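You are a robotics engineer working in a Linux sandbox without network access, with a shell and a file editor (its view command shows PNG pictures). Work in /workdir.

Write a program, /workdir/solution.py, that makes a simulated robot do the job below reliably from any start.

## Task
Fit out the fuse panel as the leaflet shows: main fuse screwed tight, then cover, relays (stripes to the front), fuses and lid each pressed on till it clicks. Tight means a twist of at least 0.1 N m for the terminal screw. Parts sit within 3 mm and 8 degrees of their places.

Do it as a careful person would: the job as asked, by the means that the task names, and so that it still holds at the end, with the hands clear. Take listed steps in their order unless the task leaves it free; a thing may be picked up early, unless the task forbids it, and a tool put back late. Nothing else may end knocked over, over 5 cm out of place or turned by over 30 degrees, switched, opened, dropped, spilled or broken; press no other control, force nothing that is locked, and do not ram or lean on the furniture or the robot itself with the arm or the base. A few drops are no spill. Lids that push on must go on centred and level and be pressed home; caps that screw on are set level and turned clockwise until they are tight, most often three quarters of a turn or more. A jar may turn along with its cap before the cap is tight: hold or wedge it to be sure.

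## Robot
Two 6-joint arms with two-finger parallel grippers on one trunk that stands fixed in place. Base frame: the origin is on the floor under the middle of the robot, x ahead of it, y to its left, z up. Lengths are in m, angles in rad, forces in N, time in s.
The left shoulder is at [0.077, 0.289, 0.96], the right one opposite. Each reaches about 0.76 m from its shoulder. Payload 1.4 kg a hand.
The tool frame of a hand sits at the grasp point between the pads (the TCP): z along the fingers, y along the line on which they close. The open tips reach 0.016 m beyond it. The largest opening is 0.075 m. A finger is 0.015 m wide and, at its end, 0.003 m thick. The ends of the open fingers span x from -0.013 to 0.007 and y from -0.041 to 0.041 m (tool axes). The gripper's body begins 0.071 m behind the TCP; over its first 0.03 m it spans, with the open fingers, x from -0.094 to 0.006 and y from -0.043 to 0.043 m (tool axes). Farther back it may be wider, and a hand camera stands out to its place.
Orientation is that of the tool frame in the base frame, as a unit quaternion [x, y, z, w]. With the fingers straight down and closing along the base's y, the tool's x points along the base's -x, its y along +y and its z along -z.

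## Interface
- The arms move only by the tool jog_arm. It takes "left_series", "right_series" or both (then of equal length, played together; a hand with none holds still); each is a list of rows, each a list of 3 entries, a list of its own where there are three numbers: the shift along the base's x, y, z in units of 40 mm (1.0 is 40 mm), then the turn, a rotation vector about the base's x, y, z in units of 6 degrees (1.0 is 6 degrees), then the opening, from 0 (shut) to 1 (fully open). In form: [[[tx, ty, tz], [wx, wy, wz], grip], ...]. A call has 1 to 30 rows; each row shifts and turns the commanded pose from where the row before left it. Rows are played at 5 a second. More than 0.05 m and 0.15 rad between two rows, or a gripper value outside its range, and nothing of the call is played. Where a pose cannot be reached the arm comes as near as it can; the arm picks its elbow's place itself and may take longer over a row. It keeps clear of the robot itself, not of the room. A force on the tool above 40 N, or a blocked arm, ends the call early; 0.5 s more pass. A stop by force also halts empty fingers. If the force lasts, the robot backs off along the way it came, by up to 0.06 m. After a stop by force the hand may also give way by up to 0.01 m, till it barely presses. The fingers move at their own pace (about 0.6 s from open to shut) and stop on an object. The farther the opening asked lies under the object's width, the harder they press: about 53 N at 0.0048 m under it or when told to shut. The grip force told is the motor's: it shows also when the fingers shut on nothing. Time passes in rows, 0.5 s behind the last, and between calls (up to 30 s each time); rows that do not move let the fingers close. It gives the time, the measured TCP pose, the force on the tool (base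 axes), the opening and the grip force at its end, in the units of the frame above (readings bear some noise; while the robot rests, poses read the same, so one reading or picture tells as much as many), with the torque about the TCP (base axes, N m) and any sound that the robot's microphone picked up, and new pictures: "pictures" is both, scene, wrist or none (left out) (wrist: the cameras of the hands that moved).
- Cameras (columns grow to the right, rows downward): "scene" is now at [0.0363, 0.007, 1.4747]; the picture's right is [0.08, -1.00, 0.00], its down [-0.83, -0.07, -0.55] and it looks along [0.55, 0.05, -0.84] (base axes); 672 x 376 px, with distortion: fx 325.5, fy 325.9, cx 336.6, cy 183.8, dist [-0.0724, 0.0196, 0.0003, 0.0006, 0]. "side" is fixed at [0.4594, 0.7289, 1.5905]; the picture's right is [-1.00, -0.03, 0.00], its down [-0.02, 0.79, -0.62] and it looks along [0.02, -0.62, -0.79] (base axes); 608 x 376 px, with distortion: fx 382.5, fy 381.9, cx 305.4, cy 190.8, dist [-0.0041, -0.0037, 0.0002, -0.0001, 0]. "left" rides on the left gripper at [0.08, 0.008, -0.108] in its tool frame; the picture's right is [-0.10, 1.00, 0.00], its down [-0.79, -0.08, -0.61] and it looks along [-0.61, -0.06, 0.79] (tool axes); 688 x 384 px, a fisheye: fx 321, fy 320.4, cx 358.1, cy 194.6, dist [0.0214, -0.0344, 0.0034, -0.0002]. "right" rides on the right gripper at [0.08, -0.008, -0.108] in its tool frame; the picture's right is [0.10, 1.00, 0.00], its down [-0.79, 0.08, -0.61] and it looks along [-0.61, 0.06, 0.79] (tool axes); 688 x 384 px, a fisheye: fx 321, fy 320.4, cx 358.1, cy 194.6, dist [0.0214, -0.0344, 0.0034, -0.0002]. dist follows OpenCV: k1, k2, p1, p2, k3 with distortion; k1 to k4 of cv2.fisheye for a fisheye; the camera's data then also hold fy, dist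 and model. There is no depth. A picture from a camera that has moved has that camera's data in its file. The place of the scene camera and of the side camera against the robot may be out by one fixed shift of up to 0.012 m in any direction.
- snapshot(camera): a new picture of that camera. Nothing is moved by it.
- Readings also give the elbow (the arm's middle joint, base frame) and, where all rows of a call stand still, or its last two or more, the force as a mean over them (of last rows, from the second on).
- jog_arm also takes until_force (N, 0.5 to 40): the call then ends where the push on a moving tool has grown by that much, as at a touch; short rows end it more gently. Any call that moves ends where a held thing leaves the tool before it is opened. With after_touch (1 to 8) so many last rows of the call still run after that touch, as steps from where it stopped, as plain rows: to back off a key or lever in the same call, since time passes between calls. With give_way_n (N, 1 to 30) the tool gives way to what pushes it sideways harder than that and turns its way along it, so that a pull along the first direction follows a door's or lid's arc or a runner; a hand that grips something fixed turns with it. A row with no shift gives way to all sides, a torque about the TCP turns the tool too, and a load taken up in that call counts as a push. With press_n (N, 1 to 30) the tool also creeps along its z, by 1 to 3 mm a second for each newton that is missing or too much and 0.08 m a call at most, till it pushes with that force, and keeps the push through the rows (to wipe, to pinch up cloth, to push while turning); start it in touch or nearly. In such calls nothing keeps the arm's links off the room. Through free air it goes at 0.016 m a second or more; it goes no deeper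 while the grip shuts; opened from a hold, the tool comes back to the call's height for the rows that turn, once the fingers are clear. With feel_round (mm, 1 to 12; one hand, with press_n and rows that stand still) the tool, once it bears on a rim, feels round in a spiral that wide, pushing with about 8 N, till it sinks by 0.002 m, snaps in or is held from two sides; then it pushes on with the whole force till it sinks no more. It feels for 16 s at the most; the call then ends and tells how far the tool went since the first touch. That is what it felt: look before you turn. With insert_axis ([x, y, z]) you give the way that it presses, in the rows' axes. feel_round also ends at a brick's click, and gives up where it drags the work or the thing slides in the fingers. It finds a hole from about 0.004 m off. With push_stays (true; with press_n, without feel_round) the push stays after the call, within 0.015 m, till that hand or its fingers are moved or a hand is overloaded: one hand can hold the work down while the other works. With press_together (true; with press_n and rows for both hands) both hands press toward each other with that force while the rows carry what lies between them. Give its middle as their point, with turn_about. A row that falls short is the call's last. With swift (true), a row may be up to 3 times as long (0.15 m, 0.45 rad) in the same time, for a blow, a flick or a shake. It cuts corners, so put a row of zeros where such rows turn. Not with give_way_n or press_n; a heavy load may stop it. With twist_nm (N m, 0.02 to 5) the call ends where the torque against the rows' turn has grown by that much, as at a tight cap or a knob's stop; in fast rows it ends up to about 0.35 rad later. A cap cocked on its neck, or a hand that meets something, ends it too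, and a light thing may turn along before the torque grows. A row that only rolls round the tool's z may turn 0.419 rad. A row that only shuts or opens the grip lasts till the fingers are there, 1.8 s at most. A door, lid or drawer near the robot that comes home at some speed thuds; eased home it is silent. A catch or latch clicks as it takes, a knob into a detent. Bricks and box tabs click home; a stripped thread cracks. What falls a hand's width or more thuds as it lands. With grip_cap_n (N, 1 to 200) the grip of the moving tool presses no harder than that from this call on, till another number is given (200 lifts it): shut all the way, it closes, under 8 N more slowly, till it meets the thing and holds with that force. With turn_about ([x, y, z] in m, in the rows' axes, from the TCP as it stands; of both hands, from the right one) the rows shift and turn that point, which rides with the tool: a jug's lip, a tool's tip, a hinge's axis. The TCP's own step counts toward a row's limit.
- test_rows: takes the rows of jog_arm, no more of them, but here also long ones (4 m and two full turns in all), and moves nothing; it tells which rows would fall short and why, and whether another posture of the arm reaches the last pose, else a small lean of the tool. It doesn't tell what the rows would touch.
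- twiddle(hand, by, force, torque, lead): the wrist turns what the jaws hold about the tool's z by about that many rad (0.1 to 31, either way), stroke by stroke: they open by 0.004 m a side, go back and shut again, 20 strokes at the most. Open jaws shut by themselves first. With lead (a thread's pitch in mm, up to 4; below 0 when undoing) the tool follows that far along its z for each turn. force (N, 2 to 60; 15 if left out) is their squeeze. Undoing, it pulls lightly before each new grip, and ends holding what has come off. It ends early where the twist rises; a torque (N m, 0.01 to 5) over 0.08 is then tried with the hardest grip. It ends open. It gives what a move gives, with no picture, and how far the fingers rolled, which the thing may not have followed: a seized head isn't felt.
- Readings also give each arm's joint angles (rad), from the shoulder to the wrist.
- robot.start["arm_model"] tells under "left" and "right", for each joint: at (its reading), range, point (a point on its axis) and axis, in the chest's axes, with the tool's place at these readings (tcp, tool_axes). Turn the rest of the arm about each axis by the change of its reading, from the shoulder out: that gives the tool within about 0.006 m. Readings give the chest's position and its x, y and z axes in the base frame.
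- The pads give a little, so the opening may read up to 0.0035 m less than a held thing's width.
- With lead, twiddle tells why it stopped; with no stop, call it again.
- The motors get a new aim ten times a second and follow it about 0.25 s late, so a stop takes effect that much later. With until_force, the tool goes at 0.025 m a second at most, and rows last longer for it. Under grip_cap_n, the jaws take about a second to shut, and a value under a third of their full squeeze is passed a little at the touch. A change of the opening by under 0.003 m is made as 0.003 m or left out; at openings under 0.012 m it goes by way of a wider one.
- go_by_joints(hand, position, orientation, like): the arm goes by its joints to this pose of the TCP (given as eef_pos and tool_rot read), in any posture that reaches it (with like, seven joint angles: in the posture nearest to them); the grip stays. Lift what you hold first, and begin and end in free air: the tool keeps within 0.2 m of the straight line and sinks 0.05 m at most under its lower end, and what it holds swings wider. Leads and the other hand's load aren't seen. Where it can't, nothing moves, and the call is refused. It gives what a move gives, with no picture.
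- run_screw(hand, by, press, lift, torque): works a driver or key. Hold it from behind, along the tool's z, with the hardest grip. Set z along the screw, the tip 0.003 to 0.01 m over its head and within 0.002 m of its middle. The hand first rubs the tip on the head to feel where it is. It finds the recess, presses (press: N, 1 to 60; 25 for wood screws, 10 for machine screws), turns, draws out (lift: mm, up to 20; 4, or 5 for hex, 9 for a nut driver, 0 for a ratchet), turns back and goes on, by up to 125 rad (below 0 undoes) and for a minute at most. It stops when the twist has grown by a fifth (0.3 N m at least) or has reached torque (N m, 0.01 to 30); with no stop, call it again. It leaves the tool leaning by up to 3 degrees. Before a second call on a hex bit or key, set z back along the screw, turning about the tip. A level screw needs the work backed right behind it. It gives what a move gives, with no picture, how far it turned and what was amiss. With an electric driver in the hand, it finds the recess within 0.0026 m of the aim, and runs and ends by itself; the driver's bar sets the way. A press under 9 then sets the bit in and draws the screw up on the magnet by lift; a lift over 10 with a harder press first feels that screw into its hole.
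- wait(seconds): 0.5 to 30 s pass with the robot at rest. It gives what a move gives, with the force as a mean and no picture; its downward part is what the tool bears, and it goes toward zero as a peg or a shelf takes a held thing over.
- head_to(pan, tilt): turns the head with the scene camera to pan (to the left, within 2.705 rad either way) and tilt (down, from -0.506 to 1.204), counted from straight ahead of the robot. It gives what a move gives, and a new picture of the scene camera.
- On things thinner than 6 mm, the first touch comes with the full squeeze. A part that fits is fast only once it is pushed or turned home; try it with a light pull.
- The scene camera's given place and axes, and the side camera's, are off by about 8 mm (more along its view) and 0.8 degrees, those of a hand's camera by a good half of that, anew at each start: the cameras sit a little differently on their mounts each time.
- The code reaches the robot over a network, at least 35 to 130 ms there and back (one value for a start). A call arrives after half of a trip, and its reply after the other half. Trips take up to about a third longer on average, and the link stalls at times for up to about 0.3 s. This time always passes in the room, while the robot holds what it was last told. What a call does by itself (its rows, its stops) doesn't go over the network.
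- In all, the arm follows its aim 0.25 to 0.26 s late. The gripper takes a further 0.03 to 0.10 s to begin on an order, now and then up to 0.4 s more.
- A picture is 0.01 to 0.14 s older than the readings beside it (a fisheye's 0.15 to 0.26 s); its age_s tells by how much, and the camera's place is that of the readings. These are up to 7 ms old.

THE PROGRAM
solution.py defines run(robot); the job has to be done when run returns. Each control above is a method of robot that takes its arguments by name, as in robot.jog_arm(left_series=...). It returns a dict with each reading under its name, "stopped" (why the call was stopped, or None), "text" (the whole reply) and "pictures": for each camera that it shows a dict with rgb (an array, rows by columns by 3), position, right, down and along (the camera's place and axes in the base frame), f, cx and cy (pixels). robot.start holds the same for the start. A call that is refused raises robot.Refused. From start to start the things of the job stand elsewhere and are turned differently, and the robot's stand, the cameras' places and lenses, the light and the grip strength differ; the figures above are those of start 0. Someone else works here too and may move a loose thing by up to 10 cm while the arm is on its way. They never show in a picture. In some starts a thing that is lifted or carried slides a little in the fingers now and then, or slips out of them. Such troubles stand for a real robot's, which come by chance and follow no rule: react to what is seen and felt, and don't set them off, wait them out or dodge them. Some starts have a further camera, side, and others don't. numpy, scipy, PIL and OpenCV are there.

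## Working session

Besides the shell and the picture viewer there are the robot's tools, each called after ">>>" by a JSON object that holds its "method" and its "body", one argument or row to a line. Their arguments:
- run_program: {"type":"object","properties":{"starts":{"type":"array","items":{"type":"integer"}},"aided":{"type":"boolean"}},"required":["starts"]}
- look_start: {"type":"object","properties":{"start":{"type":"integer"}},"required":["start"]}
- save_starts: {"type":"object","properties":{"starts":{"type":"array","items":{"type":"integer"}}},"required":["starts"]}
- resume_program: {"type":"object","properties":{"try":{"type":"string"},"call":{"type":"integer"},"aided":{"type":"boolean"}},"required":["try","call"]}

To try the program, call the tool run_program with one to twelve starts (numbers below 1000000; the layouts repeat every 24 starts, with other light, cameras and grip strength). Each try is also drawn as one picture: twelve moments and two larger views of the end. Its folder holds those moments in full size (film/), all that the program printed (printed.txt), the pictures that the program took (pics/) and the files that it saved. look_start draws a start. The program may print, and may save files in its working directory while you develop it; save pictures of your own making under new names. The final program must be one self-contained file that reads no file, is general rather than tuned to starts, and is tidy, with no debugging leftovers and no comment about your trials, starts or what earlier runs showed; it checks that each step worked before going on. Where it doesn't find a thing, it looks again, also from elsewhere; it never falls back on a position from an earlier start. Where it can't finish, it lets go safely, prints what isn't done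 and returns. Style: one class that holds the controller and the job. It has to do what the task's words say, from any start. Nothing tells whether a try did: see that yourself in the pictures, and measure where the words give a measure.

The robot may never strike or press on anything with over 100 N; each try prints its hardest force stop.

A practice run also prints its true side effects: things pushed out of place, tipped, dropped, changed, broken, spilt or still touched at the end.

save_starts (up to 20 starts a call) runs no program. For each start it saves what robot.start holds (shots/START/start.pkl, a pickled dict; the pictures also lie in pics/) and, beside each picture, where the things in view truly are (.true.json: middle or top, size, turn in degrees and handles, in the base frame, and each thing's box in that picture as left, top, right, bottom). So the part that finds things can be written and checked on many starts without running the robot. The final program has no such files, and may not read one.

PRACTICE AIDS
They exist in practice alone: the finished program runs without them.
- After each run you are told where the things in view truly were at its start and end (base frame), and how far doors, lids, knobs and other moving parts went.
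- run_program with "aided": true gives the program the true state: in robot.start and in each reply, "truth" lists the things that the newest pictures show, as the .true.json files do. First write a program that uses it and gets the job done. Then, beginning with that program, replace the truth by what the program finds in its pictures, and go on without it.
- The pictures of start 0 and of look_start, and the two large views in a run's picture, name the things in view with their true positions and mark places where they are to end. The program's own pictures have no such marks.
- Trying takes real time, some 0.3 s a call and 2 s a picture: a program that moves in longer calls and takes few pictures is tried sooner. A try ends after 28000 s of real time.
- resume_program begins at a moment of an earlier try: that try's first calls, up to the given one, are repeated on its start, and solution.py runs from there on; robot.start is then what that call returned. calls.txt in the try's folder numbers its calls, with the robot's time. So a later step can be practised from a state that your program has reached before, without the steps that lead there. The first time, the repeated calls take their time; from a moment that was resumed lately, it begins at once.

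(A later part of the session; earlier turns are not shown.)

```bash
cd /workdir; ls runs | tail -12; wc -l dev/*.py; cat dev/exp_fall.py
```

```text
066_start28
066_start32
066_start51
066_start73
067_start39
067_start57
067_start69
067_start72
068_start28
068_start32
068_start51
068_start73
    52 dev/arm.py
   599 dev/core.py
   335 dev/ctl.py
    42 dev/est.py
    24 dev/exp_bed.py
    53 dev/exp_drop.py
    50 dev/exp_fall.py
    19 dev/exp_look.py
    65 dev/hook.py
     5 dev/io_.py
  1058 dev/job.py
    70 dev/kin.py
    26 dev/main_dev.py
    57 dev/measure.py
   118 dev/models.py
    14 dev/probe_replay.py
    33 dev/viz.py
  2620 total
# practice only: lets one part at a time go on its way, to exercise the recovery
import sys; sys.path.insert(0,'/workdir/dev')
from job import *
from hook import *
LISTS={28:(1,2,8,-9,-12),51:(7,12,13,-10,-14),32:(1,2,3,-15,-11),73:(0,12,-16,-8,20)}
class Abort(BaseException): pass
class X(Debug,Job):
    armed=False
    def travel(s,hand,goal,look=False):
        if not (s.armed and s.held(hand)): return super().travel(hand,goal,look)
        real=s.robot; s.armed=False
        class P:
            def jog_arm(_,**kw):
                rows=kw[f'{hand}_series']; k=int(s.rng.integers(1,max(len(rows)-3,2)))
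                g=min((s.opening(hand)+0.012)/0.075,1)
                rows=[[a,b,c if i<k else g] for i,(a,b,c) in enumerate(rows[:k+2])]+[[[0,0,0],[0,0,0],g]]*2
                s.now=real.jog_arm(**{f'{hand}_series':rows}); s.grip[hand]=g
                s.aim[hand]=nudged(s.reading(hand),s.sag[hand])
                th=s.held(hand); s.attach(th.name,None); th.lost=True
                s.note('DROP',th.name,'row',k,'of',len(kw[f'{hand}_series']),s.pose(th.name)[:3,3]*1e3)
                raise Trouble('let go for practice')
        s.robot=P(); P.n=real.n
        try: super().travel(hand,goal,look)
        finally: s.robot=real
    def recover(s,afresh):
        s.count+=1
        if s.count>2: raise Abort
        super().recover(afresh)
    def driver(s):
        if True:
            hand=s.fetch_driver(); s.travel(hand,raised(s.pose('panel')@POSTS[0],0.04)@flat(yaw=yaw_of(s.pose('driver')))@inverse(s.things['driver'].at))
        s.put_driver_back()
    def next_of(s,word,colour):
        parts=[t for n,t in s.things.items() if n.startswith(word+' ') and n[-1].isdigit() and colour_of(t.model)==colour and not t.fast]
        return min(parts,key=lambda t:t.on==word+' rack').name
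def run(robot):
    start=int(os.getcwd().split('start')[-1])
    s=X(robot); s.begin(robot); s.rng=np.random.default_rng(start)
    try:
        s.get_ready(); steps=list(s.steps())
        for k in LISTS[start]:
            s.count=0; s.armed=k<0; label,f=('driver',s.driver) if k==0 else steps[abs(k)]
            s.note('=====',label,s.now['t'],'cpu',time.process_time(),'real',time.time()-s.t0)
            if s.now['t']>300: break
            try: s.note('RESULT',label,s.attempt(label,f))
            except Abort:
                s.note('RESULT',label,'given up')
                for hand in filter(s.held,SIDE): s.let_go(hand)
    except Exception: s.note(traceback.format_exc())
    s.checkpoint('end')
```

```bash
cd /workdir; cat brief.sh; ./brief.sh 068_start32 220 | grep -v "turned 98" | head -150
```

```text
#!/bin/bash
# brief.sh [run-glob] : short form of dbg.txt
d=$(ls -d /workdir/runs/${1:-}* | tail -1); echo $d
grep -E "=====|TROUBLE|FAILED|MOVED|SLID|peck|pick|<<|Error|File|strokes|turned" $d/dbg.txt | grep -v "jog_arm [0-9.]*  stops so" | cut -c1-${2:-170}
/workdir/runs/068_start32
[7] ===== laying the main fuse 15.10 cpu 5.21 real 46.92
[12] pick main fuse right tilt 15.00 heading -13.27 margin 0.44
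[20] peck [0.00 0.00] [0.00 0.00] [-0.15  0.13 -0.06] ('truth-est', array([-13.72,   3.44,   1.01]), 'tilt', 0, 'est', np.float64(0.2))
[23] ===== starting screw 0 54.40 cpu 15.76 real 164.99
[23] pick screw 0 right tilt 15.00 heading -13.44 margin 0.61
[31] peck [0.00 0.00] [0.00 0.00] [ 0.71 -0.03 -0.21] ('truth-est', array([-14.53,   3.05,   0.75]), 'tilt', 0, 'est', np.float64(0.2))
[34] ===== starting screw 1 77.30 cpu 20.60 real 252.33
[34] pick screw 1 right tilt 15.00 heading -13.35 margin 0.46
[42] peck [0.00 0.00] [0.00 0.00] [-0.60 -0.57  3.55] ('truth-est', array([-13.94,   3.40,   1.53]), 'tilt', 1, 'est', np.float64(0.3))
[45] ===== a orange fuse 100.60 cpu 25.38 real 342.46
[46]    << jog_arm 102.20 stopped in row 2 (right hand): the force on the tool passed its limit at 41 N (the readings are from after the stop); the commanded pose is now the measured one stops so far: 1, the hardest at 4
[46] TROUBLE a orange fuse the right arm was stopped on its way: stopped in row 2 (right hand): the force on the tool passed its limit at 41 N (the readings are from after the stop); the commanded pose is now the measure
[49]    << head_to 109.00  stops so far: 1, the hardest at 41 N
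[54] pick fuse 00 left tilt 15.00 heading 5.20 margin 0.81
[60] TROUBLE a orange fuse let go for practice 
[63]    << head_to 147.40  stops so far: 1, the hardest at 41 N
[66] pick fuse 00 left tilt 15.00 heading -83.92 margin 0.46
[73]    << jog_arm 202.60 stopped in row 7 (left hand): the force on the tool changed by as much as was asked; the commanded pose now lies on the row's line, as far along as the tool got stops so far: 1, the hardest at 4
[79] pick fuse 00 right tilt 15.00 heading 67.22 margin 0.86
[86]    << jog_arm 265.50 stopped in row 7 (right hand): the force on the tool changed by as much as was asked; the commanded pose now lies on the row's line, as far along as the tool got stops so far: 1, the hardest at 
[92] pick fuse 00 left tilt 15.00 heading 23.69 margin 0.88
[99]    << jog_arm 331.90 stopped in row 7 (left hand): the force on the tool changed by as much as was asked; the commanded pose now lies on the row's line, as far along as the tool got stops so far: 1, the hardest at 4
[105] pick fuse 00 left tilt 15.00 heading -113.59 margin 0.54
[113]    << jog_arm 403.20 stopped in row 7 (left hand): the force on the tool changed by as much as was asked; the commanded pose now lies on the row's line, as far along as the tool got stops so far: 1, the hardest at 
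[118] pick fuse 00 left tilt 15.00 heading -35.50 margin 0.84
[125]    << jog_arm 456.50 stopped in row 7 (left hand): the force on the tool changed by as much as was asked; the commanded pose now lies on the row's line, as far along as the tool got stops so far: 1, the hardest at 
[131] pick fuse 00 right tilt 15.00 heading 67.01 margin 0.84
[138]    << jog_arm 518.40 stopped in row 7 (right hand): the force on the tool changed by as much as was asked; the commanded pose now lies on the row's line, as far along as the tool got stops so far: 1, the hardest at
[144] pick fuse 00 left tilt 15.00 heading 53.86 margin 0.53
[151]    << jog_arm 585.80 stopped in row 7 (left hand): the force on the tool changed by as much as was asked; the commanded pose now lies on the row's line, as far along as the tool got stops so far: 1, the hardest at 
[157] pick fuse 00 right tilt 15.00 heading 67.99 margin 0.85
[164]    << jog_arm 649.60 stopped in row 7 (right hand): the force on the tool changed by as much as was asked; the commanded pose now lies on the row's line, as far along as the tool got stops so far: 1, the hardest at
[170] pick fuse 00 left tilt 15.00 heading 23.19 margin 0.89
[175] TROUBLE a orange fuse no grasp stands the fuse 00 up 
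[178]    << jog_arm 712.70 stopped in row 7 (left hand): the force on the tool changed by as much as was asked; the commanded pose now lies on the row's line, as far along as the tool got stops so far: 1, the hardest at 
[180] ===== a brown relay 715.40 cpu 1142.00 real 2801.62
```

```bash
cd /workdir; cat dev/ctl.py
```

```text
from models import *

CAMERA_MOUNT = {"right": frame((0.0800, -0.0077, -0.1070), turn((-0.534, -0.484, 1.4157))),
                "left": frame((0.0800, 0.0078, -0.1060), turn((-0.496, -0.547, 1.6020)))}
JITTER = spread(0.8, 0.17)
FUSE_RACK = (("orange", "green", "orange", "yellow"), ("yellow", "blue", "green", "red"))
RELAY_RACK = (("white", "blue"), ("white", "brown"))


class Trouble(Exception):
    pass


class Base:
    def __init__(self, robot):
        self.robot = robot
        self.now = robot.start
        self.grip = {hand: 1.0 for hand in SIDE}
        self.aim = {hand: self.reading(hand) for hand in SIDE}
        self.sag = {hand: np.zeros(6) for hand in SIDE}
        self.errors = {hand: ARM_GUESS.copy() for hand in SIDE}
        self.doubt = {hand: np.diag(ARM_DOUBT ** 2) for hand in SIDE}
        self.local = {hand: np.eye(4) for hand in SIDE}
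        self.mount = dict(CAMERA_MOUNT)
        self.clicked = False
        self.learnt = set()
        self.scenes = []
        self.things = {}
        self.add("panel", panel_model(), at=flat(z=PLATE))
        for name, part in (("fuse rack", rack_model(159.3)), ("relay rack", rack_model(119.6)), ("tray", tray_model()),
                           ("cover", cover_model()), ("lid", lid_model()), ("stand", stand_model()),
                           ("leaflet", leaflet_model())):
            self.add(name, part, at=flat(z=TABLE))
        self.add("driver", driver_model(), "stand", flat(0, 0, 6.5 * MM))
        self.add("main fuse", main_fuse_model(), "tray", flat(0, 0, 20 * MM))
        for k, x in enumerate((-22, 22)):
            self.add(f"screw {k}", screw_model(), "tray", flat(x * MM, -58 * MM, 23.5 * MM))
        for r, row in enumerate(FUSE_RACK):
            for c, colour in enumerate(row):
                self.add(f"fuse {r}{c}", fuse_model(colour), "fuse rack", flat(0.024 - 0.048 * r, 0.054 - 0.036 * c, 0.026))
        for r, row in enumerate(RELAY_RACK):
            for c, colour in enumerate(row):
                self.add(f"relay {r}{c}", relay_model(colour), "relay rack", flat(0.026 - 0.052 * r, 0.03 - 0.06 * c, 0.026, c * (2 * r - 1) * np.pi / 2))

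    def note(self, *words):
        pass

    # ------------------------------------------------------------ what is where
    def add(self, name, part, on=None, at=None):
        self.things[name] = SimpleNamespace(name=name, model=part, on=on, at=at, origin=(on, at), home=None, surveyed=None,
                                            found=name[-1].isdigit(), fast=False, lost=False, fallen=False, askew=False,
                                            slid=False, goal=None, tilt=None)

    def pose(self, name):
        if name is None or name in SIDE:
            return np.eye(4) if name is None else self.tool(name)
        return self.pose(self.things[name].on) @ self.things[name].at

    def root(self, name):
        on = self.things[name].on
        return name if on is None or on in SIDE else self.root(on)

    def attach(self, name, on, pose=None):
        thing = self.things[name]
        thing.on, thing.at = on, inverse(self.pose(on)) @ (self.pose(name) if pose is None else pose)

    def assembly(self, name, without=()):
        return joined((np.eye(4), self.things[name].model), *[(thing.at, self.assembly(thing.name, without))
                      for thing in self.things.values() if thing.on == name and thing.name not in without])

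    def held(self, hand):
        return next((thing for thing in self.things.values() if thing.on == hand), None)

    def bulk(self, name):
        return [(self.pose(name) @ inner, corners) for inner, corners in self.things[name].model.bulk]

    def obstacles(self, without=(), doubt=0.0):
        """The boxes that the things fill, widened by doubt for those that only the scene camera has found."""
        return [(pose, corners + np.outer((-doubt, doubt), (1, 1, 0)) * (not self.things[self.root(name)].found))
                for name, thing in self.things.items() if thing.on not in SIDE and not thing.lost and name not in without
                for pose, corners in self.bulk(name)]

    # ------------------------------------------------------------ the arms
    def reading(self, hand):
        return frame(self.now[f"{hand}_eef_pos"], Rotation.from_quat(self.now[f"{hand}_tool_rot"]).as_matrix())

    def opening(self, hand):
        return self.now[f"{hand}_opening"]

    def tool(self, hand):
        return self.local[hand] @ true_tool(hand, self.reading(hand), self.errors[hand])

    def as_read(self, hand, goal, rounds=3):
        """What the arm reads when its tool is truly at goal."""
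        goal = read = inverse(self.local[hand]) @ goal
        for _ in range(rounds):
            read = nudged(read, gap(true_tool(hand, read, self.errors[hand]), goal))
        return read

    def play(self, hand, poses, still=0, look=False, **options):
        """Takes the hand's aim through poses (as read), one a row where a row can go that far."""
        path, pace = [self.aim[hand]], 3 if options.get("swift") else 1
        for pose in poses:
            path += straight(path[-1], pose, 0.048 * pace, 0.145 * pace)
        steps = [gap(a, b) for a, b in zip(path, path[1:])]
        if look and steps and np.linalg.norm(steps[-1][:3]) > 6 * MM:
            # A sudden stop leaves the arm swinging, the more so the farther it reaches.
            steps[-1:] = 0.7 * steps[-1], 0.3 * steps[-1]
            still = max(still, 1 + (np.linalg.norm(path[-1][:3, 3] - arm_base(hand)) > 0.66))
        steps += [np.zeros(6)] * max(still, look)
        rows = [[(step[:3] / 0.04).tolist(), (step[3:] / (6 * DEG)).tolist(), self.grip[hand]] for step in steps]
        self.aim[hand] = path[-1]
        while rows:
            batch, rows = rows[:30], rows[30:]
            pictures = {"pictures": "wrist"} if look and not rows else {}
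            self.now = self.robot.jog_arm(**{f"{hand}_series": batch}, **options, **pictures)
            self.clicked |= "snap" in self.now["text"] or "click" in self.now["text"]
            if self.now["stopped"]:
                self.aim[hand] = nudged(self.reading(hand), self.sag[hand])
                self.check_grip(hand)
                break
        return self.now["stopped"]

    def trim(self, hand, share):
        """Takes up a share of the gap that sag and friction leave between the aim and the arm."""
        change = share * gap(self.aim[hand], self.reading(hand))
        self.aim[hand], self.sag[hand] = nudged(self.aim[hand], change), self.sag[hand] + change

    def set_opening(self, hand, opening):
        self.grip[hand] = float(opening / FULL_OPENING)
        self.play(hand, [], 1)

    def move(self, hand, goal, step=0.02, trim=0.6, **options):
        self.trim(hand, trim)
        return self.play(hand, straight(self.aim[hand], self.as_read(hand, goal), step), **options)

    def miss(self, hand, goal, point=(0, 0, 0.016)):
        return gap(self.tool(hand) @ frame(point), goal @ frame(point))

    def clearance(self, hand, tools, opening, boxes, load=None):
        points, room = hand_points(opening, load)
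        return min((distances(carry(tool, points), boxes) - room).min() for tool in tools)

    def low_way(self, hand, start, end):
        """A way that keeps the hand's load just over what is beneath it, so that it cannot fall far; None if there is none."""
        points, room = hand_points(self.opening(hand), self.held(hand))
        level, rows = min(start[2, 3], end[2, 3]), len(swept(hand, start, end))
        boxes, ways = self.obstacles(doubt=0.015), []
        for shares in ((0.5, 0.5), *itertools.permutations((0, 0.35, 0.65, 1), 2)):
            corners = start[:2, 3] + np.array([(0, 0), shares, (1, 1)]) * (end - start)[:2, 3]
            lengths = np.cumsum([0, *np.linalg.norm(np.diff(corners, axis=0), axis=1)])
            count = 2 * max(int(lengths[-1] / 0.024) + 1, rows)
            along = np.linspace(0, lengths[-1], count + 1)
            poses = [frame((*(np.interp(at, lengths, column) for column in corners.T), level), pose[:3, :3])
                     for at, pose in zip(along, between(hand, start, end, count))]
            shapes = np.array([carry(self.local[hand] @ true_tool(hand, pose, self.errors[hand]), points) for pose in poses])
            needs = (least_heights(shapes, room + 13 * MM, boxes) - shapes[..., 2]).max(1)
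            needs = np.maximum(needs, [start[2, 3] - level, *[0] * (count - 1), end[2, 3] - level])
            lifts = (needs - 0.8 * np.maximum(np.abs(along[:, None] - along) - 0.016, 0)).max(1)
            poses = [raised(pose, lift) for pose, lift in zip(poses, lifts)]
            if needs.max() < 0.16 and min(joint_margin(hand, pose) for pose in poses) > 0.02:
                ways.append(((0.03 + lifts.mean()) * lengths[-1], straight(start, poses[0], 0.02) + poses[2::2] + straight(poses[-1], end, 0.02)))
        self.note("low way", len(ways), ways and np.round([(pose[2, 3] - TABLE) / MM for pose in min(ways, key=lambda way: way[0])[1]]))
        return min(ways, key=lambda way: way[0])[1] if ways else None

    def high_way(self, hand, start, end):
        """A way over the top of whatever stands between start and end."""
        boxes, best = self.obstacles(), None
        for lift in (0, 0.015, 0.03, 0.05, 0.075, 0.1, 0.13):
            height = min(start[2, 3], end[2, 3]) + lift
            up, down = (raised(pose, max(height - pose[2, 3], 0)) for pose in (start, end))
            across = swept(hand, up, down)
            truly = [true_tool(hand, pose, self.errors[hand]) for pose in across]
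            tools = [pose for a, b in zip(truly, truly[1:]) for pose in straight(a, b, 0.012)] or truly
            room = self.clearance(hand, tools, max(self.opening(hand), self.grip[hand] * FULL_OPENING), boxes, self.held(hand))
            if best is None or room > best[0]:
                best = room, (straight(start, up) if height > start[2, 3] else []) + across + (straight(down, end) if height > end[2, 3] else [])
            if room > 0.02:
                break
        self.note("travel room", best[0] / MM, "lift", lift)
        if best[0] < -3 * MM or joint_margin(hand, end) < -0.15:
            raise Trouble(f"the {hand} arm has no free way to its goal")
        return best[1]

    def travel(self, hand, goal, look=False):
        self.trim(hand, 0.7)
        path, end = [self.aim[hand]], self.as_read(hand, goal)
        for pose in self.held(hand) and self.low_way(hand, path[0], end) or self.high_way(hand, path[0], end):
            path += straight(path[-1], arm_chain(hand, within_limits(hand, pose))[0], 0.045, 0.14)
        if self.play(hand, path[1:], look=look):
            if self.held(hand):
                self.play(hand, [], 3)
            raise Trouble(f"the {hand} arm was stopped on its way: {self.now['stopped']}")

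    def park(self, hand):
        goal = leaning((0.25, -0.47 * SIDE[hand], 0.97))
        if np.linalg.norm(gap(self.tool(hand), goal)[:3]) > 0.05:
            self.travel(hand, goal)

    # ------------------------------------------------------------ seeing
    def wrist_view(self, hand):
        if hand not in (self.now.get("pictures") or ()):
            self.play(hand, [], look=True)
        view = make_view(self.now["pictures"][hand])
        view.hand, view.read, view.opening = hand, self.reading(hand), self.opening(hand)
        self.aim_view(view, self.tool(hand))
        for hull in hand_hulls(view.opening):
            shade(view, carry(self.tool(hand), hull))
        return view

    def aim_view(self, view, tool):
        view.pose = tool @ self.mount[view.hand]
        view.blockers = [hull_solid(carry(tool, hull), 0.8 * MM) for hull in hand_hulls(view.opening)]

    def find_mount(self, hand):
        """Finds where the hand's camera truly sits, from the outline of the fingers in its pictures."""
        tool, doubt, found = np.eye(4), spread(6, 0.5), 0
        for opening in (0.075, 0.04, 0.02, 0.06, 0.03):
            self.grip[hand] = opening / FULL_OPENING
            self.play(hand, [], 2, look=True)
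            view = self.wrist_view(hand)
            view.pose, view.blockers = CAMERA_MOUNT[hand], []
            shifts = [(0, 0, 0)] if found else [(0, 0, 0), *(np.vstack([np.eye(3), -np.eye(3)]) * 7 * MM)]
            fits = [fit_edges(view, finger_model(view.opening), tool, doubt, start=frame(shift) @ tool,
                              reaches=(4, 3, 2, 2) if found else (14, 10, 7, 5, 3, 2, 2)) for shift in shifts]
            fit = max(fits, key=lambda fit: fit.match)
            self.note("mount", hand, fit.match, gap(np.eye(4), fit.pose) / MM)
            if fit.match > 0.65:
                tool, doubt, found = fit.pose, np.linalg.inv(np.linalg.inv(doubt) + fit.information), found + 1
            if found == 2:
                self.mount[hand] = inverse(tool) @ CAMERA_MOUNT[hand]
                return
        raise Trouble(f"the {hand} camera does not show the fingers")

    def survey(self):
        """Finds roughly, with the scene camera, the things that stand on the table."""
        for hand in SIDE:
            self.park(hand)
        self.now = self.robot.head_to(pan=0.0, tilt=0.95)
        view = make_view(self.now["pictures"]["scene"])
        self.scenes[1:] = [make_view(self.now["pictures"]["scene"])]
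        self.scenes[-1].blockers = [hull_solid(carry(self.tool(hand), hand_points(FULL_OPENING)[0]), 0.02) for hand in SIDE]
        for name in ("panel", "leaflet", "stand", "fuse rack", "relay rack", "tray", "cover", "lid"):
            thing, part = self.things[name], self.assembly(name)
            if thing.on is None and not (thing.lost or thing.fallen) and (thing.surveyed is None or name not in ("panel", "leaflet")):
                yaws = np.arange(-30, 31, 2) if name in ("panel", "leaflet") else np.arange(-90, 90, 6)
                around, span = flat(0.58, 0, thing.at[2, 3]), np.array([0.33, 0.56])
                if thing.surveyed is not None:
                    around, span, yaws = thing.at, 0.14, yaw_of(thing.at) / DEG + np.arange(-48, 49, 6)
                pose, score = search(view, part, around, span, yaws * DEG, 3 * MM)
                self.note("survey", name, pose[:2, 3], yaw_of(pose) / DEG, score)
                if thing.surveyed is None or np.linalg.norm(gap(thing.surveyed, pose)[:2]) > 0.008:
                    thing.at, thing.surveyed, thing.found = pose, pose, False
            for inner, corners in part.bulk:
                shade(view, carry(self.pose(name) @ inner, lattice(corners)))

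    def blockers(self, without):
        return [planes for name, thing in self.things.items() if name not in without and self.root(name) not in without
                and name != "leaflet" and not thing.lost for planes in solids_of(thing.model, self.pose(name), -0.5 * MM)]

    def locate(self, view, name, without=(), span=0.02, learn=True, within=np.inf):
        """Fits a thing that stands on the table to a hand's picture, and learns from it how the arm errs."""
        hand, thing, part = view.hand, self.things[name], self.assembly(name, without)
        errors, before = self.errors[hand], self.local[hand]
        self.local[hand] = np.eye(4)
        tool = true_tool(hand, view.read, errors)
        self.aim_view(view, tool)
        slopes = np.array([gap(tool, true_tool(hand, view.read, errors + 1e-6 * row)) / 1e-6 for row in np.eye(len(errors))]).T
        blockers = self.blockers([name]) + [planes for other in without for planes in solids_of(self.things[other].model, self.pose(other), -1 * MM)]

        def starts():
            yield thing.at, NARROW
            yield thing.at, WIDE
            yaws = yaw_of(thing.at) + (np.arange(-6, 7, 2) if name == "panel" else np.arange(-45, 46, 5)) * DEG
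            for sought in [self.assembly(name)] + [part] * (len(without) > 0):
                for height in (0, -0.012, 0.012) if name == "panel" else (0,):
                    yield search(view, sought, raised(thing.at, height), span, yaws, 2 * MM)[0], WIDE
            for hop in HOPS if name != "panel" else ():
                yield levelled(best[0].pose, thing.at[2, 3]) @ hop, NARROW

        best = None
        for start, reaches in starts():
            prior = thing.at if name == "panel" else start
            over = lever(tool[:3, 3], prior[:3, 3])
            doubt = over @ (slopes @ self.doubt[hand] @ slopes.T + JITTER) @ over.T
            if name != "panel":
                doubt += spread(np.array([6, 6, 0.2]), np.array([0.1, 0.1, 4]))
            fit = fit_edges(view, part, prior, doubt, blockers, start, reaches)
            if best is None or merit(fit) > merit(best[0]):
                best = fit, prior, over, doubt
            if fit.match > (0.62 if span < 0.04 else 0.75) and fit.count > 60:
                break
        fit, prior, over, doubt = best
        self.note("locate", name, fit.match, fit.count, gap(thing.at, fit.pose)[:3] / MM, gap(thing.at, fit.pose)[3:] / DEG)
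        self.shown(view, part, fit.pose, blockers)
        shift = np.linalg.norm(carry(fit.pose @ inverse(thing.at), tool[:3, 3]) - tool[:3, 3])
        self.note("   shift", shift / MM)
        enough = 0.36 if shift < 3 * MM and fit.count > 80 else 0.52 if name == "panel" and shift > 5 * MM else 0.44
        if fit.match < enough or fit.count < 30 or shift > within:
            self.local[hand] = before
            self.aim_view(view, self.tool(hand))
            return False
        gain = learn * self.doubt[hand] @ (over @ slopes).T @ np.linalg.inv(doubt)
        self.errors[hand] = errors - gain @ gap(prior, fit.pose)
        self.doubt[hand] = self.doubt[hand] - gain @ (doubt - np.linalg.inv(np.linalg.inv(doubt) + fit.information)) @ gain.T
        seen = true_tool(hand, view.read, self.errors[hand]) @ inverse(tool) @ fit.pose
        if name != "panel":
            thing.at = levelled(seen, thing.at[2, 3])
        self.local[hand] = thing.at @ inverse(seen)
        self.aim_view(view, self.tool(hand))
        return True

    def shown(self, view, part, pose, blockers=()):
        pass

    def reachable(self, hand, goal):
        return joint_margin(hand, self.as_read(hand, goal, 1))

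    def learn_arm(self, hand):
        """Looks at the panel from a few sides."""
        panel, side, learnt = self.pose("panel"), SIDE[hand], 0
        for x, y, z, heading, tilt in ((-30, 20, 140, 10, 10), (-10, 40, 90, 45, 25), (-10, 60, 70, -25, 30), (0, 20, 60, 20, 45),
                                       (-60, 0, 170, 0, 15), (-40, 80, 110, 30, 20), (-20, 0, 100, 0, 30)):
            place = carry(panel, np.array([x, -side * y, z]) * MM)
            goal = next((pose for pose in (leaning(place, side * heading * DEG, (tilt + more) * DEG) for more in range(0, 40, 5))
                         if self.reachable(hand, pose) > 0.1), None)
            if goal is None:
                continue
            self.travel(hand, goal, look=True)
            learnt += self.locate(self.wrist_view(hand), "panel", self.loose_on("panel"), 0.05 if learnt < 2 else 0.02)
            if learnt == 4:
                self.learnt.add(hand)
                self.things["panel"].found = True
                return
        raise Trouble(f"the {hand} camera does not find the panel")
```

```bash
cd /workdir; sed -n 1,400p dev/job.py
```

```text
from ctl import *

CORNER = np.array([6, 0, 17.3]) * MM


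def sizes(sides, squeeze, play=0.7, stray=1.2, **millimetres):
    return SimpleNamespace(sides=sides, squeeze=squeeze, play=play * MM, stray=stray * MM, **{key: value * MM for key, value in millimetres.items()})


# For each kind of part: from how many sides it can be taken, how hard it is held while carried, its width there,
# its top and foot, how deep the fingers take it, the heights over its seat at which it first hovers and at which it
# sticks if amiss, its play in the seat, and how far it may stray along the fingers unseen.
GENTLY, FIRMLY = 15, 200
KINDS = {
    "main": sizes(2, GENTLY, width=18.6, top=10.5, foot=-3.8, depth=9, hover=25, entry=2.7),
    "screw": sizes(24, FIRMLY, width=11.0, top=4.5, foot=-11.5, depth=7.4, hover=25, entry=6, play=1.1, stray=3.2),
    "driver": sizes(4, FIRMLY, width=33.8, top=95, foot=0, depth=35, hover=50, entry=33.5),
    "cover": sizes(2, GENTLY, width=28.8, top=29.3, foot=0, depth=15, hover=38, entry=17),
    "relay": sizes(4, GENTLY, width=27.5, top=26, foot=-11, depth=14, hover=32, entry=11),
    "fuse": sizes(2, GENTLY, width=8.7, top=21.8, foot=-12.5, depth=13, hover=32, entry=12.5),
    "lid": sizes(2, FIRMLY, width=69.4, top=63.9, foot=0, depth=13, hover=48, entry=8.4),
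}

# The places on the panel, as the leaflet shows them.
POSTS = [flat(x * MM, -113 * MM, 15.3 * MM) for x in (25.4, -25.4)]
RELAY_PLACES = [("blue", 24, -24), ("white", 24, -70), ("white", -24, -24), ("brown", -24, -70)]
FUSE_PLACES = [("green", 24, 112), ("yellow", 24, 81), ("red", 24, 50), ("orange", 24, 19),
               ("blue", -24, 112), ("orange", -24, 81), ("yellow", -24, 50), ("green", -24, 19)]
SLIDES = [(0, 5, 0), (0, -5, 0), (5, 0, 0), (-5, 0, 0), (0, 0, 10), (0, 0, -10), (0, 0, 20), (0, 0, -20)]
TILTS = (*range(0, 51, 5), 53, 55, *range(57, 64))
THREAD, HEAD, STROKE, TIGHT = 5.7 * MM, 4.5 * MM, 98 * DEG, 0.27


def kind_word(name):
    return name.split()[0]


def kind(name):
    return KINDS[kind_word(name)]


def bound_for(holder, plan, final=False):
    """A plan, told on what its seat lies and whether the part is to stay there."""
    return plan and SimpleNamespace(**vars(plan), holder=holder, final=final)


def both_ways(x, y, z):
    return [flat(x * MM, y * MM, z * MM, yaw) for yaw in (0, np.pi)]


def colour_of(part):
    return part.spots[0][0]


def colours_in(view, pose, corners):
    return sample(view.rgb, project(view, carry(pose, lattice(corners, 5)))[None])[0]


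def fallen_kind(name):
    return FALLEN.get(kind_word(name))


def tilts_in(tools, up):
    """How far tools lean toward their heading, and how far their closing lines slope, where up is the upward direction."""
    x, y, z = (up @ tools[:, :3, :3]).T
    return np.arctan2(-x, -z), np.abs(np.arcsin(np.clip(y, -1, 1)))


def pinch(floor, ahead, heading, tilt):
    """The tool pose at which the fingers' lowest corner is at the height floor and so far ahead of the z axis."""
    tool = leaning((0, 0, 0), 0, tilt)
    return flat(yaw=heading) @ frame(np.array([ahead, 0, floor]) - carry(tool, CORNER)) @ tool


def grasp_of(name, heading, tilt, depth):
    size = kind(name)
    if name == "driver":
        return leaning((0, 0, 73 * MM), heading, tilt)
    ahead = depth / 2 * np.tan(tilt) - 6 * MM / np.cos(tilt)
    if size is KINDS["screw"]:
        ahead = -3.5 * MM / np.tan(2 * max(tilt, 20 * DEG))
    return pinch(size.top - depth, ahead, heading, tilt)


def viewpoint(hand, point, height, heading, tilt, slant):
    """The tool pose, so high over the table, from which the camera sees point at slant to the fingers."""
    tool = leaning((0, 0, TABLE + height), 0, tilt)
    eye = carry(tool, CAMERA_MOUNT[hand][:3, 3])
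    return flat(*point[:2], 0, heading) @ flat(-eye[0] - (eye[2] - point[2]) * np.tan(tilt + slant)) @ tool


def tilt_of(tool):
    return np.arccos(np.clip(-tool[2, 2], -1, 1))


def heading_of(tool):
    return np.arctan2(-tool[0, 1], tool[1, 1])


def cramp(margin):
    return 3 * max(0.45 - margin, 0) + 6 * max(0.2 - margin, 0)


def eased(start, end, count):
    share = np.arange(1, count + 1) / count
    return start + (end - start) * (share / 2 + (1 - np.cos(np.pi * share)) / 4)


class Job(Base):
    # ------------------------------------------------------------ finding the parts
    def fit_part(self, view, name, doubt, reaches=NARROW, start=None, prior=None):
        prior = self.pose(name) if prior is None else prior
        blockers = [planes for other, thing in self.things.items() if other not in (name, "leaflet") and not thing.lost
                    for planes in solids_of(thing.model, self.pose(other), 0.3 * MM)]
        fit = fit_edges(view, self.things[name].model, prior, doubt, blockers, start, reaches)
        self.note("fit", name, fit.match, fit.count, gap(np.eye(4), inverse(prior) @ fit.pose) / ([MM] * 3 + [DEG] * 3))
        self.shown(view, self.things[name].model, fit.pose, blockers)
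        return fit

    def loose_on(self, root):
        return [name for name, thing in self.things.items() if thing.on == root and not thing.found]

    def use(self, hand):
        """Takes the other hand out of the way, and gets to know this one."""
        self.park("left" if hand == "right" else "right")
        if hand not in self.learnt:
            self.learn_arm(hand)

    def look_round(self, point, height=0.125, swing=20):
        """Pictures of a point from a few sides, by the nearer hand's camera."""
        hand = min(SIDE, key=lambda hand: np.linalg.norm(point - arm_base(hand)))
        self.use(hand)
        away, self.grip[hand] = point - arm_base(hand), 1.0
        for side, rise in ((0, 0), (1, 0.03), (-1, -0.005)):
            poses = (viewpoint(hand, point, height + rise, np.arctan2(away[1], away[0]) + side * swing * DEG, tilt * DEG, slant * DEG)
                     for slant in range(19, 45, 3) for tilt in (10, 15, 20, 25, 30))
            for pose in itertools.islice((pose for pose in poses if self.reachable(hand, pose) > 0.15), 1):
                self.travel(hand, pose, look=True)
                yield self.wrist_view(hand)

    def overlook(self, root):
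        """Finds a thing that stands on the table, and what it carries."""
        points = box_points(self.things[root].model)
        for view in self.look_round(carry(self.pose(root), (points.min(0) + points.max(0)) / 2)):
            if self.locate(view, root, self.loose_on(root), span=0.05):
                for name in self.loose_on(root):
                    self.fit_loose(view, name)
                if root.endswith("rack"):
                    self.read_rack(view, root)
                for name, thing in self.things.items():
                    if name[:-2] == "relay " and self.root(name) == root:
                        self.read_stripe(view, thing)
                self.things[root].found = True
                return
        raise Trouble(f"the {root} is not where it was seen")

    def read_rack(self, view, rack):
        """Tells the parts in a rack apart by their colours."""
        parts = [thing for thing in self.things.values() if thing.on == rack]
        models = [thing.model for thing in parts]
        tops = [colours_in(view, self.pose(thing.name), box(18, 5, (kind(thing.name).top / MM,) * 2)) for thing in parts]
        fits = np.array([[likeness(view, colour_of(part), top).mean() for part in models] for top in tops]).reshape(len(parts), len(parts))
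        self.note("colours", np.diag(fits))
        for row, column in zip(*linear_sum_assignment(fits + 0.2 * np.eye(len(parts)), maximize=True)):
            parts[row].model = models[column]

    def read_stripe(self, view, relay):
        """Finds on which side a relay has its stripe."""
        light = [colours_in(view, self.pose(relay.name) @ flat(yaw=side * np.pi / 2), box((-10.5, -8.7), 12, (26, 26))).mean() for side in range(4)]
        self.note("stripe", relay.name, np.array(light))
        relay.at = relay.at @ flat(yaw=np.argmin(np.multiply(light, (0.7, 1, 1, 1))) * np.pi / 2)

    def fit_lying(self, view, name, starts, doubt):
        """The best fit of a part that lies loose, from the starts and from hops off the best one so far."""
        def fit_from(start):
            return self.fit_part(view, name, spread(*doubt, start[:3, :3]), prior=start)

        best = max(map(fit_from, starts), key=merit)
        for hop in HOPS:
            if best.match < 0.65:
                best = max(best, fit_from(best.pose @ hop), key=merit)
        return best

    def fit_loose(self, view, name):
        """Finds how the driver stands in its hole, or how a part lies on another thing."""
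        thing, pose = self.things[name], self.pose(name)
        if name == "driver":
            over = lever(carry(pose, (0, 0, 0.02)), pose[:3, 3])
            doubt = over @ spread(np.array([1.5, 1.5, 1]), np.array([1.5, 1.5, 30])) @ over.T
            fit = max((self.fit_part(view, name, doubt, prior=pose @ flat(yaw=yaw * DEG)) for yaw in range(-60, 91, 30)), key=lambda fit: fit.match)
        else:
            seen = search(view, thing.model, pose, 0.025, yaw_of(pose) + np.arange(-16, 17, 8) * DEG, MM)[0]
            doubt = ([3, 3, 2], [2, 5, 6]) if thing.askew else ([3, 3, 0.7], [0.5, 2, 6])
            fit = self.fit_lying(view, name, [pose, seen], np.array(doubt))
        if fit.match > 0.35:
            self.attach(name, thing.on, fit.pose)
            thing.askew |= thing.on == "tray" and np.hypot(*thing.at[:2, 3]) > 6 * MM

    def patch(self, view, name, grid):
        """How much each point of a grid on the table looks like a part. Known things of the same hue are left out."""
        colour = colour_of(self.things[name].model)
        colours = ("red", "black") if name == "driver" else ("pale" if colour == "white" else colour,)
        hues, solids = [COLOURS[colour][0] for colour in colours], list(view.blockers)
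        for other, thing in self.things.items():
            spots = [point for colour, point, _ in thing.model.spots if COLOURS[colour][0] in hues or other == "leaflet"]
            if spots and other != name and not thing.lost:
                boxes = [part for part in self.bulk(other) if distances(carry(self.pose(other), spots), [part]).min() < MM]
                solids += [solid(pose, corners + [[-2 * MM], [2 * MM]]) for pose, corners in boxes]
        pixels = project(view, grid)
        shown = in_picture(view, pixels) & ~hidden(view.pose[:3, 3], grid.reshape(-1, 3), solids).reshape(grid.shape[:2])
        return np.float32(shown * np.max([likeness(view, colour, sample(view.rgb, pixels)) for colour in colours], axis=0))

    def sightings(self, name):
        """The places where the scene camera shows more of a part's colour than it did at first."""
        grid = table_grid((self.pose("panel")[0, 3] + 0.03, 0), (0.28, 0.66), 2 * MM)
        before, after = (self.patch(view, name, grid) for view in (self.scenes[0], self.scenes[-1]))
        new = cv2.GaussianBlur(np.maximum(after - cv2.dilate(before, np.ones((5, 5))), 0), (0, 0), 3)
        for _ in range(3):
            point = grid[np.unravel_index(new.argmax(), new.shape)]
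            self.note("sighting", name, point * 1e3, new.max())
            if new.max() > 0.2:
                yield point
            new[np.linalg.norm(grid - point, axis=2) < 0.06] = 0

    def outline(self, view, name, point):
        """The outline, cast on the table, of the largest patch of a part's colour near point; None if it is too small."""
        grid = table_grid(point, (0.11, 0.11), MM)
        patch = cv2.morphologyEx(np.uint8(self.patch(view, name, grid) > 0.4), cv2.MORPH_OPEN, np.ones((3, 3)))
        count, labels, stats, _ = cv2.connectedComponentsWithStats(cv2.dilate(patch, np.ones((4, 4))))
        points = grid[(labels == 1 + stats[1:, cv2.CC_STAT_AREA].argmax()) & (patch > 0)] if count > 1 else ()
        return cast(view, points, TABLE) if len(points) > 120 else None

    def likely_poses(self, view, name, outline):
        """A few level poses and a few leaning ones at which a part would rest on something and cast about that outline."""
        shape, eye, foot = fallen_kind(name), view.pose[:3, 3], np.r_[middle_of(outline), TABLE]
        middles = foot + np.arange(4, 85, 4)[:, None] * MM * (eye - foot) / (eye[2] - TABLE)
        boxes = sorted(self.obstacles([name]), key=lambda part: distances(middles + (0, 0, 0.01), [part]).sum())[:12]
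        level = [turn((0, 0, yaw * DEG)) @ side[:3, :3] for yaw in range(0, 90, 6) for side in CUBE_TURNS]
        for rotations, over in ((level, 13 * MM), (Rotation.random(700, 0).as_matrix(), 4 * MM)):
            poses = {}
            for rotation in rotations:
                points = (shape.skin - shape.middle) @ rotation.T
                gaps = distances((middles[:, None] + points).reshape(-1, 3), boxes).reshape(len(middles), -1).min(1)
                for middle in middles[(gaps > -3 * MM) & (gaps < over)][::2]:
                    shadow = cast(view, middle + points, TABLE)
                    shift = foot[:2] - middle_of(shadow)
                    score = overlap(shadow + np.float32(shift / MM), outline)
                    poses[round(score, 3)] = frame(middle + np.r_[shift, 0], rotation) @ frame(-shape.middle)
            self.note("likely", np.array(sorted(poses, reverse=True)[:8]))
            yield from ((poses[score], rotations is level) for score in sorted(poses, reverse=True)[:3] if score > 0.45)

    def settled(self, view, name, pose):
        """A fitted pose, laid level if it nearly is, and moved along the line of sight until it just touches something."""
        middle = frame(fallen_kind(name).middle)
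        rest = rest_for(pose[2, :3])
        if rest[2, :3] @ pose[2, :3] > np.cos(7 * DEG):
            pose = flat(*(pose @ middle)[:3, 3], yaw_of(pose @ inverse(rest))) @ rest @ inverse(middle)
        ray = (pose @ middle)[:3, 3] - view.pose[:3, 3]
        over = distances(carry(pose, box_points(self.things[name].model)), self.obstacles([name])).min()
        return frame(-ray / ray[2] * over * (abs(over) < 6 * MM)) @ pose

    def rests(self, name, pose):
        """Whether a part at pose has its middle over what it touches."""
        shape = fallen_kind(name)
        points = carry(pose, np.vstack([lattice(shape.body, 6), box_points(self.things[name].model)]))
        touching = np.float32(points[distances(points, self.obstacles([name])) < 2.5 * MM, :2] / MM)
        return len(touching) > 0 and cv2.pointPolygonTest(cv2.convexHull(touching), carry(pose, shape.middle)[:2] / MM, True) > -3

    def find_fallen(self, views, name, point):
        """Finds how a part lies near point, in whatever way: first by its outline, then by its edges in all the views."""
        thing, shape, blockers = self.things[name], fallen_kind(name), self.blockers([name])
        part = joined((np.eye(4), thing.model), (np.eye(4), shape.extra))

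        def fit_all(pose, level, views):
            fits, doubt, loosen = [], spread(4, np.array([0.3, 0.3, 8]) if level else 8), spread(2, np.array([0.3, 0.3, 1]) if level else 1)
            for view in views:
                fits.append(fit_edges(view, part, pose, doubt, blockers, reaches=WIDE[1:]))
                pose, doubt = fits[-1].pose, np.linalg.inv(np.linalg.inv(doubt) + fits[-1].information) + loosen
            sunk = carry(pose, box_points(part))[:, 2].min() < TABLE - 7 * MM
            count = sum(fit.count for fit in fits) * (1 + 0.15 * level if self.rests(name, self.settled(view, name, pose)) else 0.7)
            return SimpleNamespace(pose=pose, level=level, view=view, count=count, match=np.mean([fit.match for fit in fits]) * (not sunk))

        fits = []
        for k, view in enumerate(views):
            outline = self.outline(view, name, point)
            for pose, level in self.likely_poses(view, name, outline) if outline is not None else ():
                fits += [fit_all(pose @ twin, level, views[k:] + views[:k]) for twin in shape.twins[::max(len(shape.twins) // 8, 1)]]
        fits = [fit_all(fit.pose @ twin, fit.level, views) for level in (True, False)
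                for fit in sorted((fit for fit in fits if fit.level == level), key=merit)[-2:] for twin in shape.twins]
        fit = max(fits, key=merit, default=None)
        self.note("fallen", name, [(float(round(f.match, 2)), int(f.count), f.level, f.pose[2, :3].round(2).tolist()) for f in sorted(fits, key=merit)[::-1][:6]])
        if fit is None or fit.match < 0.45:
            return False
        for view in views:
            self.shown(view, part, fit.pose, blockers)
        thing.on, thing.at, thing.askew = None, self.settled(fit.view, name, fit.pose), False
        standing = thing.at[2, 2] > 0.999 and abs(thing.at[2, 3] + kind(name).foot - TABLE) < 3 * MM
        thing.fallen = not standing or kind(name) in (KINDS["fuse"], KINDS["driver"])
        thing.found = thing.fallen and np.linalg.norm(carry(thing.at, shape.middle)[:2] - point[:2]) < 0.04
        return True

    def find_upright(self, view, name):
        """Looks near a thing's last place for it, standing on the table or on another thing."""
        thing, table = self.things[name], TABLE - kind(name).foot
        boxes, points = self.obstacles([name]), box_points(thing.model)
        starts = [search(view, thing.model, levelled(thing.at, table + level), 0.12, np.arange(-90, 90, 6) * DEG, 2 * MM)[0]
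                  for level in np.arange(0, 0.065, 0.006)]
        starts = [start for start in starts if abs(distances(carry(start, points), boxes).min()) < 5 * MM]
        fit = starts and self.fit_lying(view, name, starts, np.array([[4, 4, 2], [3, 3, 8]]))
        if not fit or fit.match < 0.5:
            return False
        thing.at, thing.found, thing.askew = levelled(fit.pose, table), False, fit.pose[2, 3] > table + 6 * MM
        if thing.askew:
            under = min(self.things.keys() - {name}, key=lambda other: distances(carry(fit.pose, points), self.bulk(other)).min())
            self.attach(name, self.root(under), fit.pose)
        return True

    def find_at_home(self, view, name):
        """Looks whether a part has fallen back into its hole. Of a screw, only the next grasp tells."""
        thing = self.things[name]
        holder, seat = thing.home if thing.home and thing.home[0] else thing.origin
        if not (holder and in_picture(view, project(view, carry(self.pose(holder), seat[:3, 3]))) and self.locate(view, holder, span=0.05)):
            return False
        if len(thing.model.marks) and self.fit_part(view, name, spread(1.5, 2), prior=self.pose(holder) @ seat).match < 0.55:
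            return False
        thing.on, thing.at, thing.fallen, thing.found = holder, seat, False, name[-1].isdigit()
        return True

    def find_again(self, name):
        """Looks for a thing that has left the fingers: where it did so, where its colour shows, and where it came from."""
        thing, shape = self.things[name], fallen_kind(name)
        holder, seat = thing.origin
        for point in itertools.chain([carry(self.pose(name), shape.middle if shape else np.zeros(3))],
                                     self.sightings(name) if shape else (), [(self.pose(holder) @ seat)[:3, 3]] if holder else ()):
            views = []
            for view in self.look_round(np.r_[point[:2], TABLE + 0.02], 0.16 if name == "lid" else 0.125, 35):
                for other in ("stand", "tray", "fuse rack", "relay rack", "panel"):
                    if distances(np.array([[*point[:2], TABLE + 0.04]]), self.bulk(other))[0] < 0.039:
                        self.locate(view, other, self.loose_on(other), 0.04, learn=False)
                if self.find_upright(view, name) if name == "lid" else (thing.on or not shape) and self.find_at_home(view, name):
                    thing.lost = False
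                    return
                views.append(view)
            if shape and views and (self.find_fallen(views, name, point) or self.find_at_home(views[-1], name)):
                thing.lost = False
                return
        thing.lost = True
        raise Trouble(f"the {name} is lost")

    def sight_fallen(self, view, name):
        thing = self.things[name]
        if len(visible_marks(view, thing.model, thing.at, self.blockers([name]))) > 40:
            fit = self.fit_lying(view, name, [thing.at], np.array([3, 1]))
            if fit.match < 0.4 or fit.count < 15:
                raise Trouble(f"the {name} does not lie where it was seen")
            thing.at = self.settled(view, name, fit.pose)

    def sight(self, hand, name, learn=True, span=0.02):
        """Makes sure of where a thing is, from close by. A picture that surprises is taken again: the arm may have shaken."""
        if self.things[name].fallen:
            return self.sight_fallen(self.wrist_view(hand), name)
        root = self.root(name)
        loose = self.loose_on(root)
        for within in (4.5 * MM, np.inf, np.inf):
            if within > 1:
                self.play(hand, [], 2, look=True)
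            view = self.wrist_view(hand)
            if len(visible_marks(view, self.assembly(root, loose), self.pose(root), self.blockers([root]))) < 55:
                self.note("out of sight", root)
                return view
            if self.locate(view, root, loose, span, learn, within):
                if name in loose and name != "driver":
                    self.fit_loose(view, name)
                return view
        self.things[root].found = False
        raise Trouble(f"the {root} does not show where it should")

    def check_grip(self, hand):
        thing = self.held(hand)
        if thing and self.opening(hand) < kind(thing.name).width - 5 * MM:
            self.attach(thing.name, None)
            thing.lost = True
            self.set_opening(hand, min(kind(thing.name).width + 7 * MM, FULL_OPENING))
            raise Trouble(f"the {thing.name} has left the fingers")

    def check_hold(self, hand):
        """Finds from the hand's picture how the held thing now sits in the fingers."""
        self.check_grip(hand)
        thing, tool = self.held(hand), self.tool(hand)
        if not len(thing.model.marks):
            return
        view, pose, axes = self.wrist_view(hand), self.pose(thing.name), turn((0, 0, heading_of(tool)))
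        pads = frame(carry(tool, (0, 0, 0.008)), axes)
        over = lever(pads[:3, 3], pose[:3, 3])

        def fit_within(shift, angle, reaches, ahead=0, up=0, pivot=0):
            start = pads @ frame((ahead * MM, 0, up * MM), turn((0, pivot * DEG, 0))) @ inverse(pads) @ pose
            return self.fit_part(view, thing.name, over @ spread(np.array(shift), np.array(angle), axes) @ over.T, reaches, start)

        def fit_freely(shift, angle, enough, starts):
```

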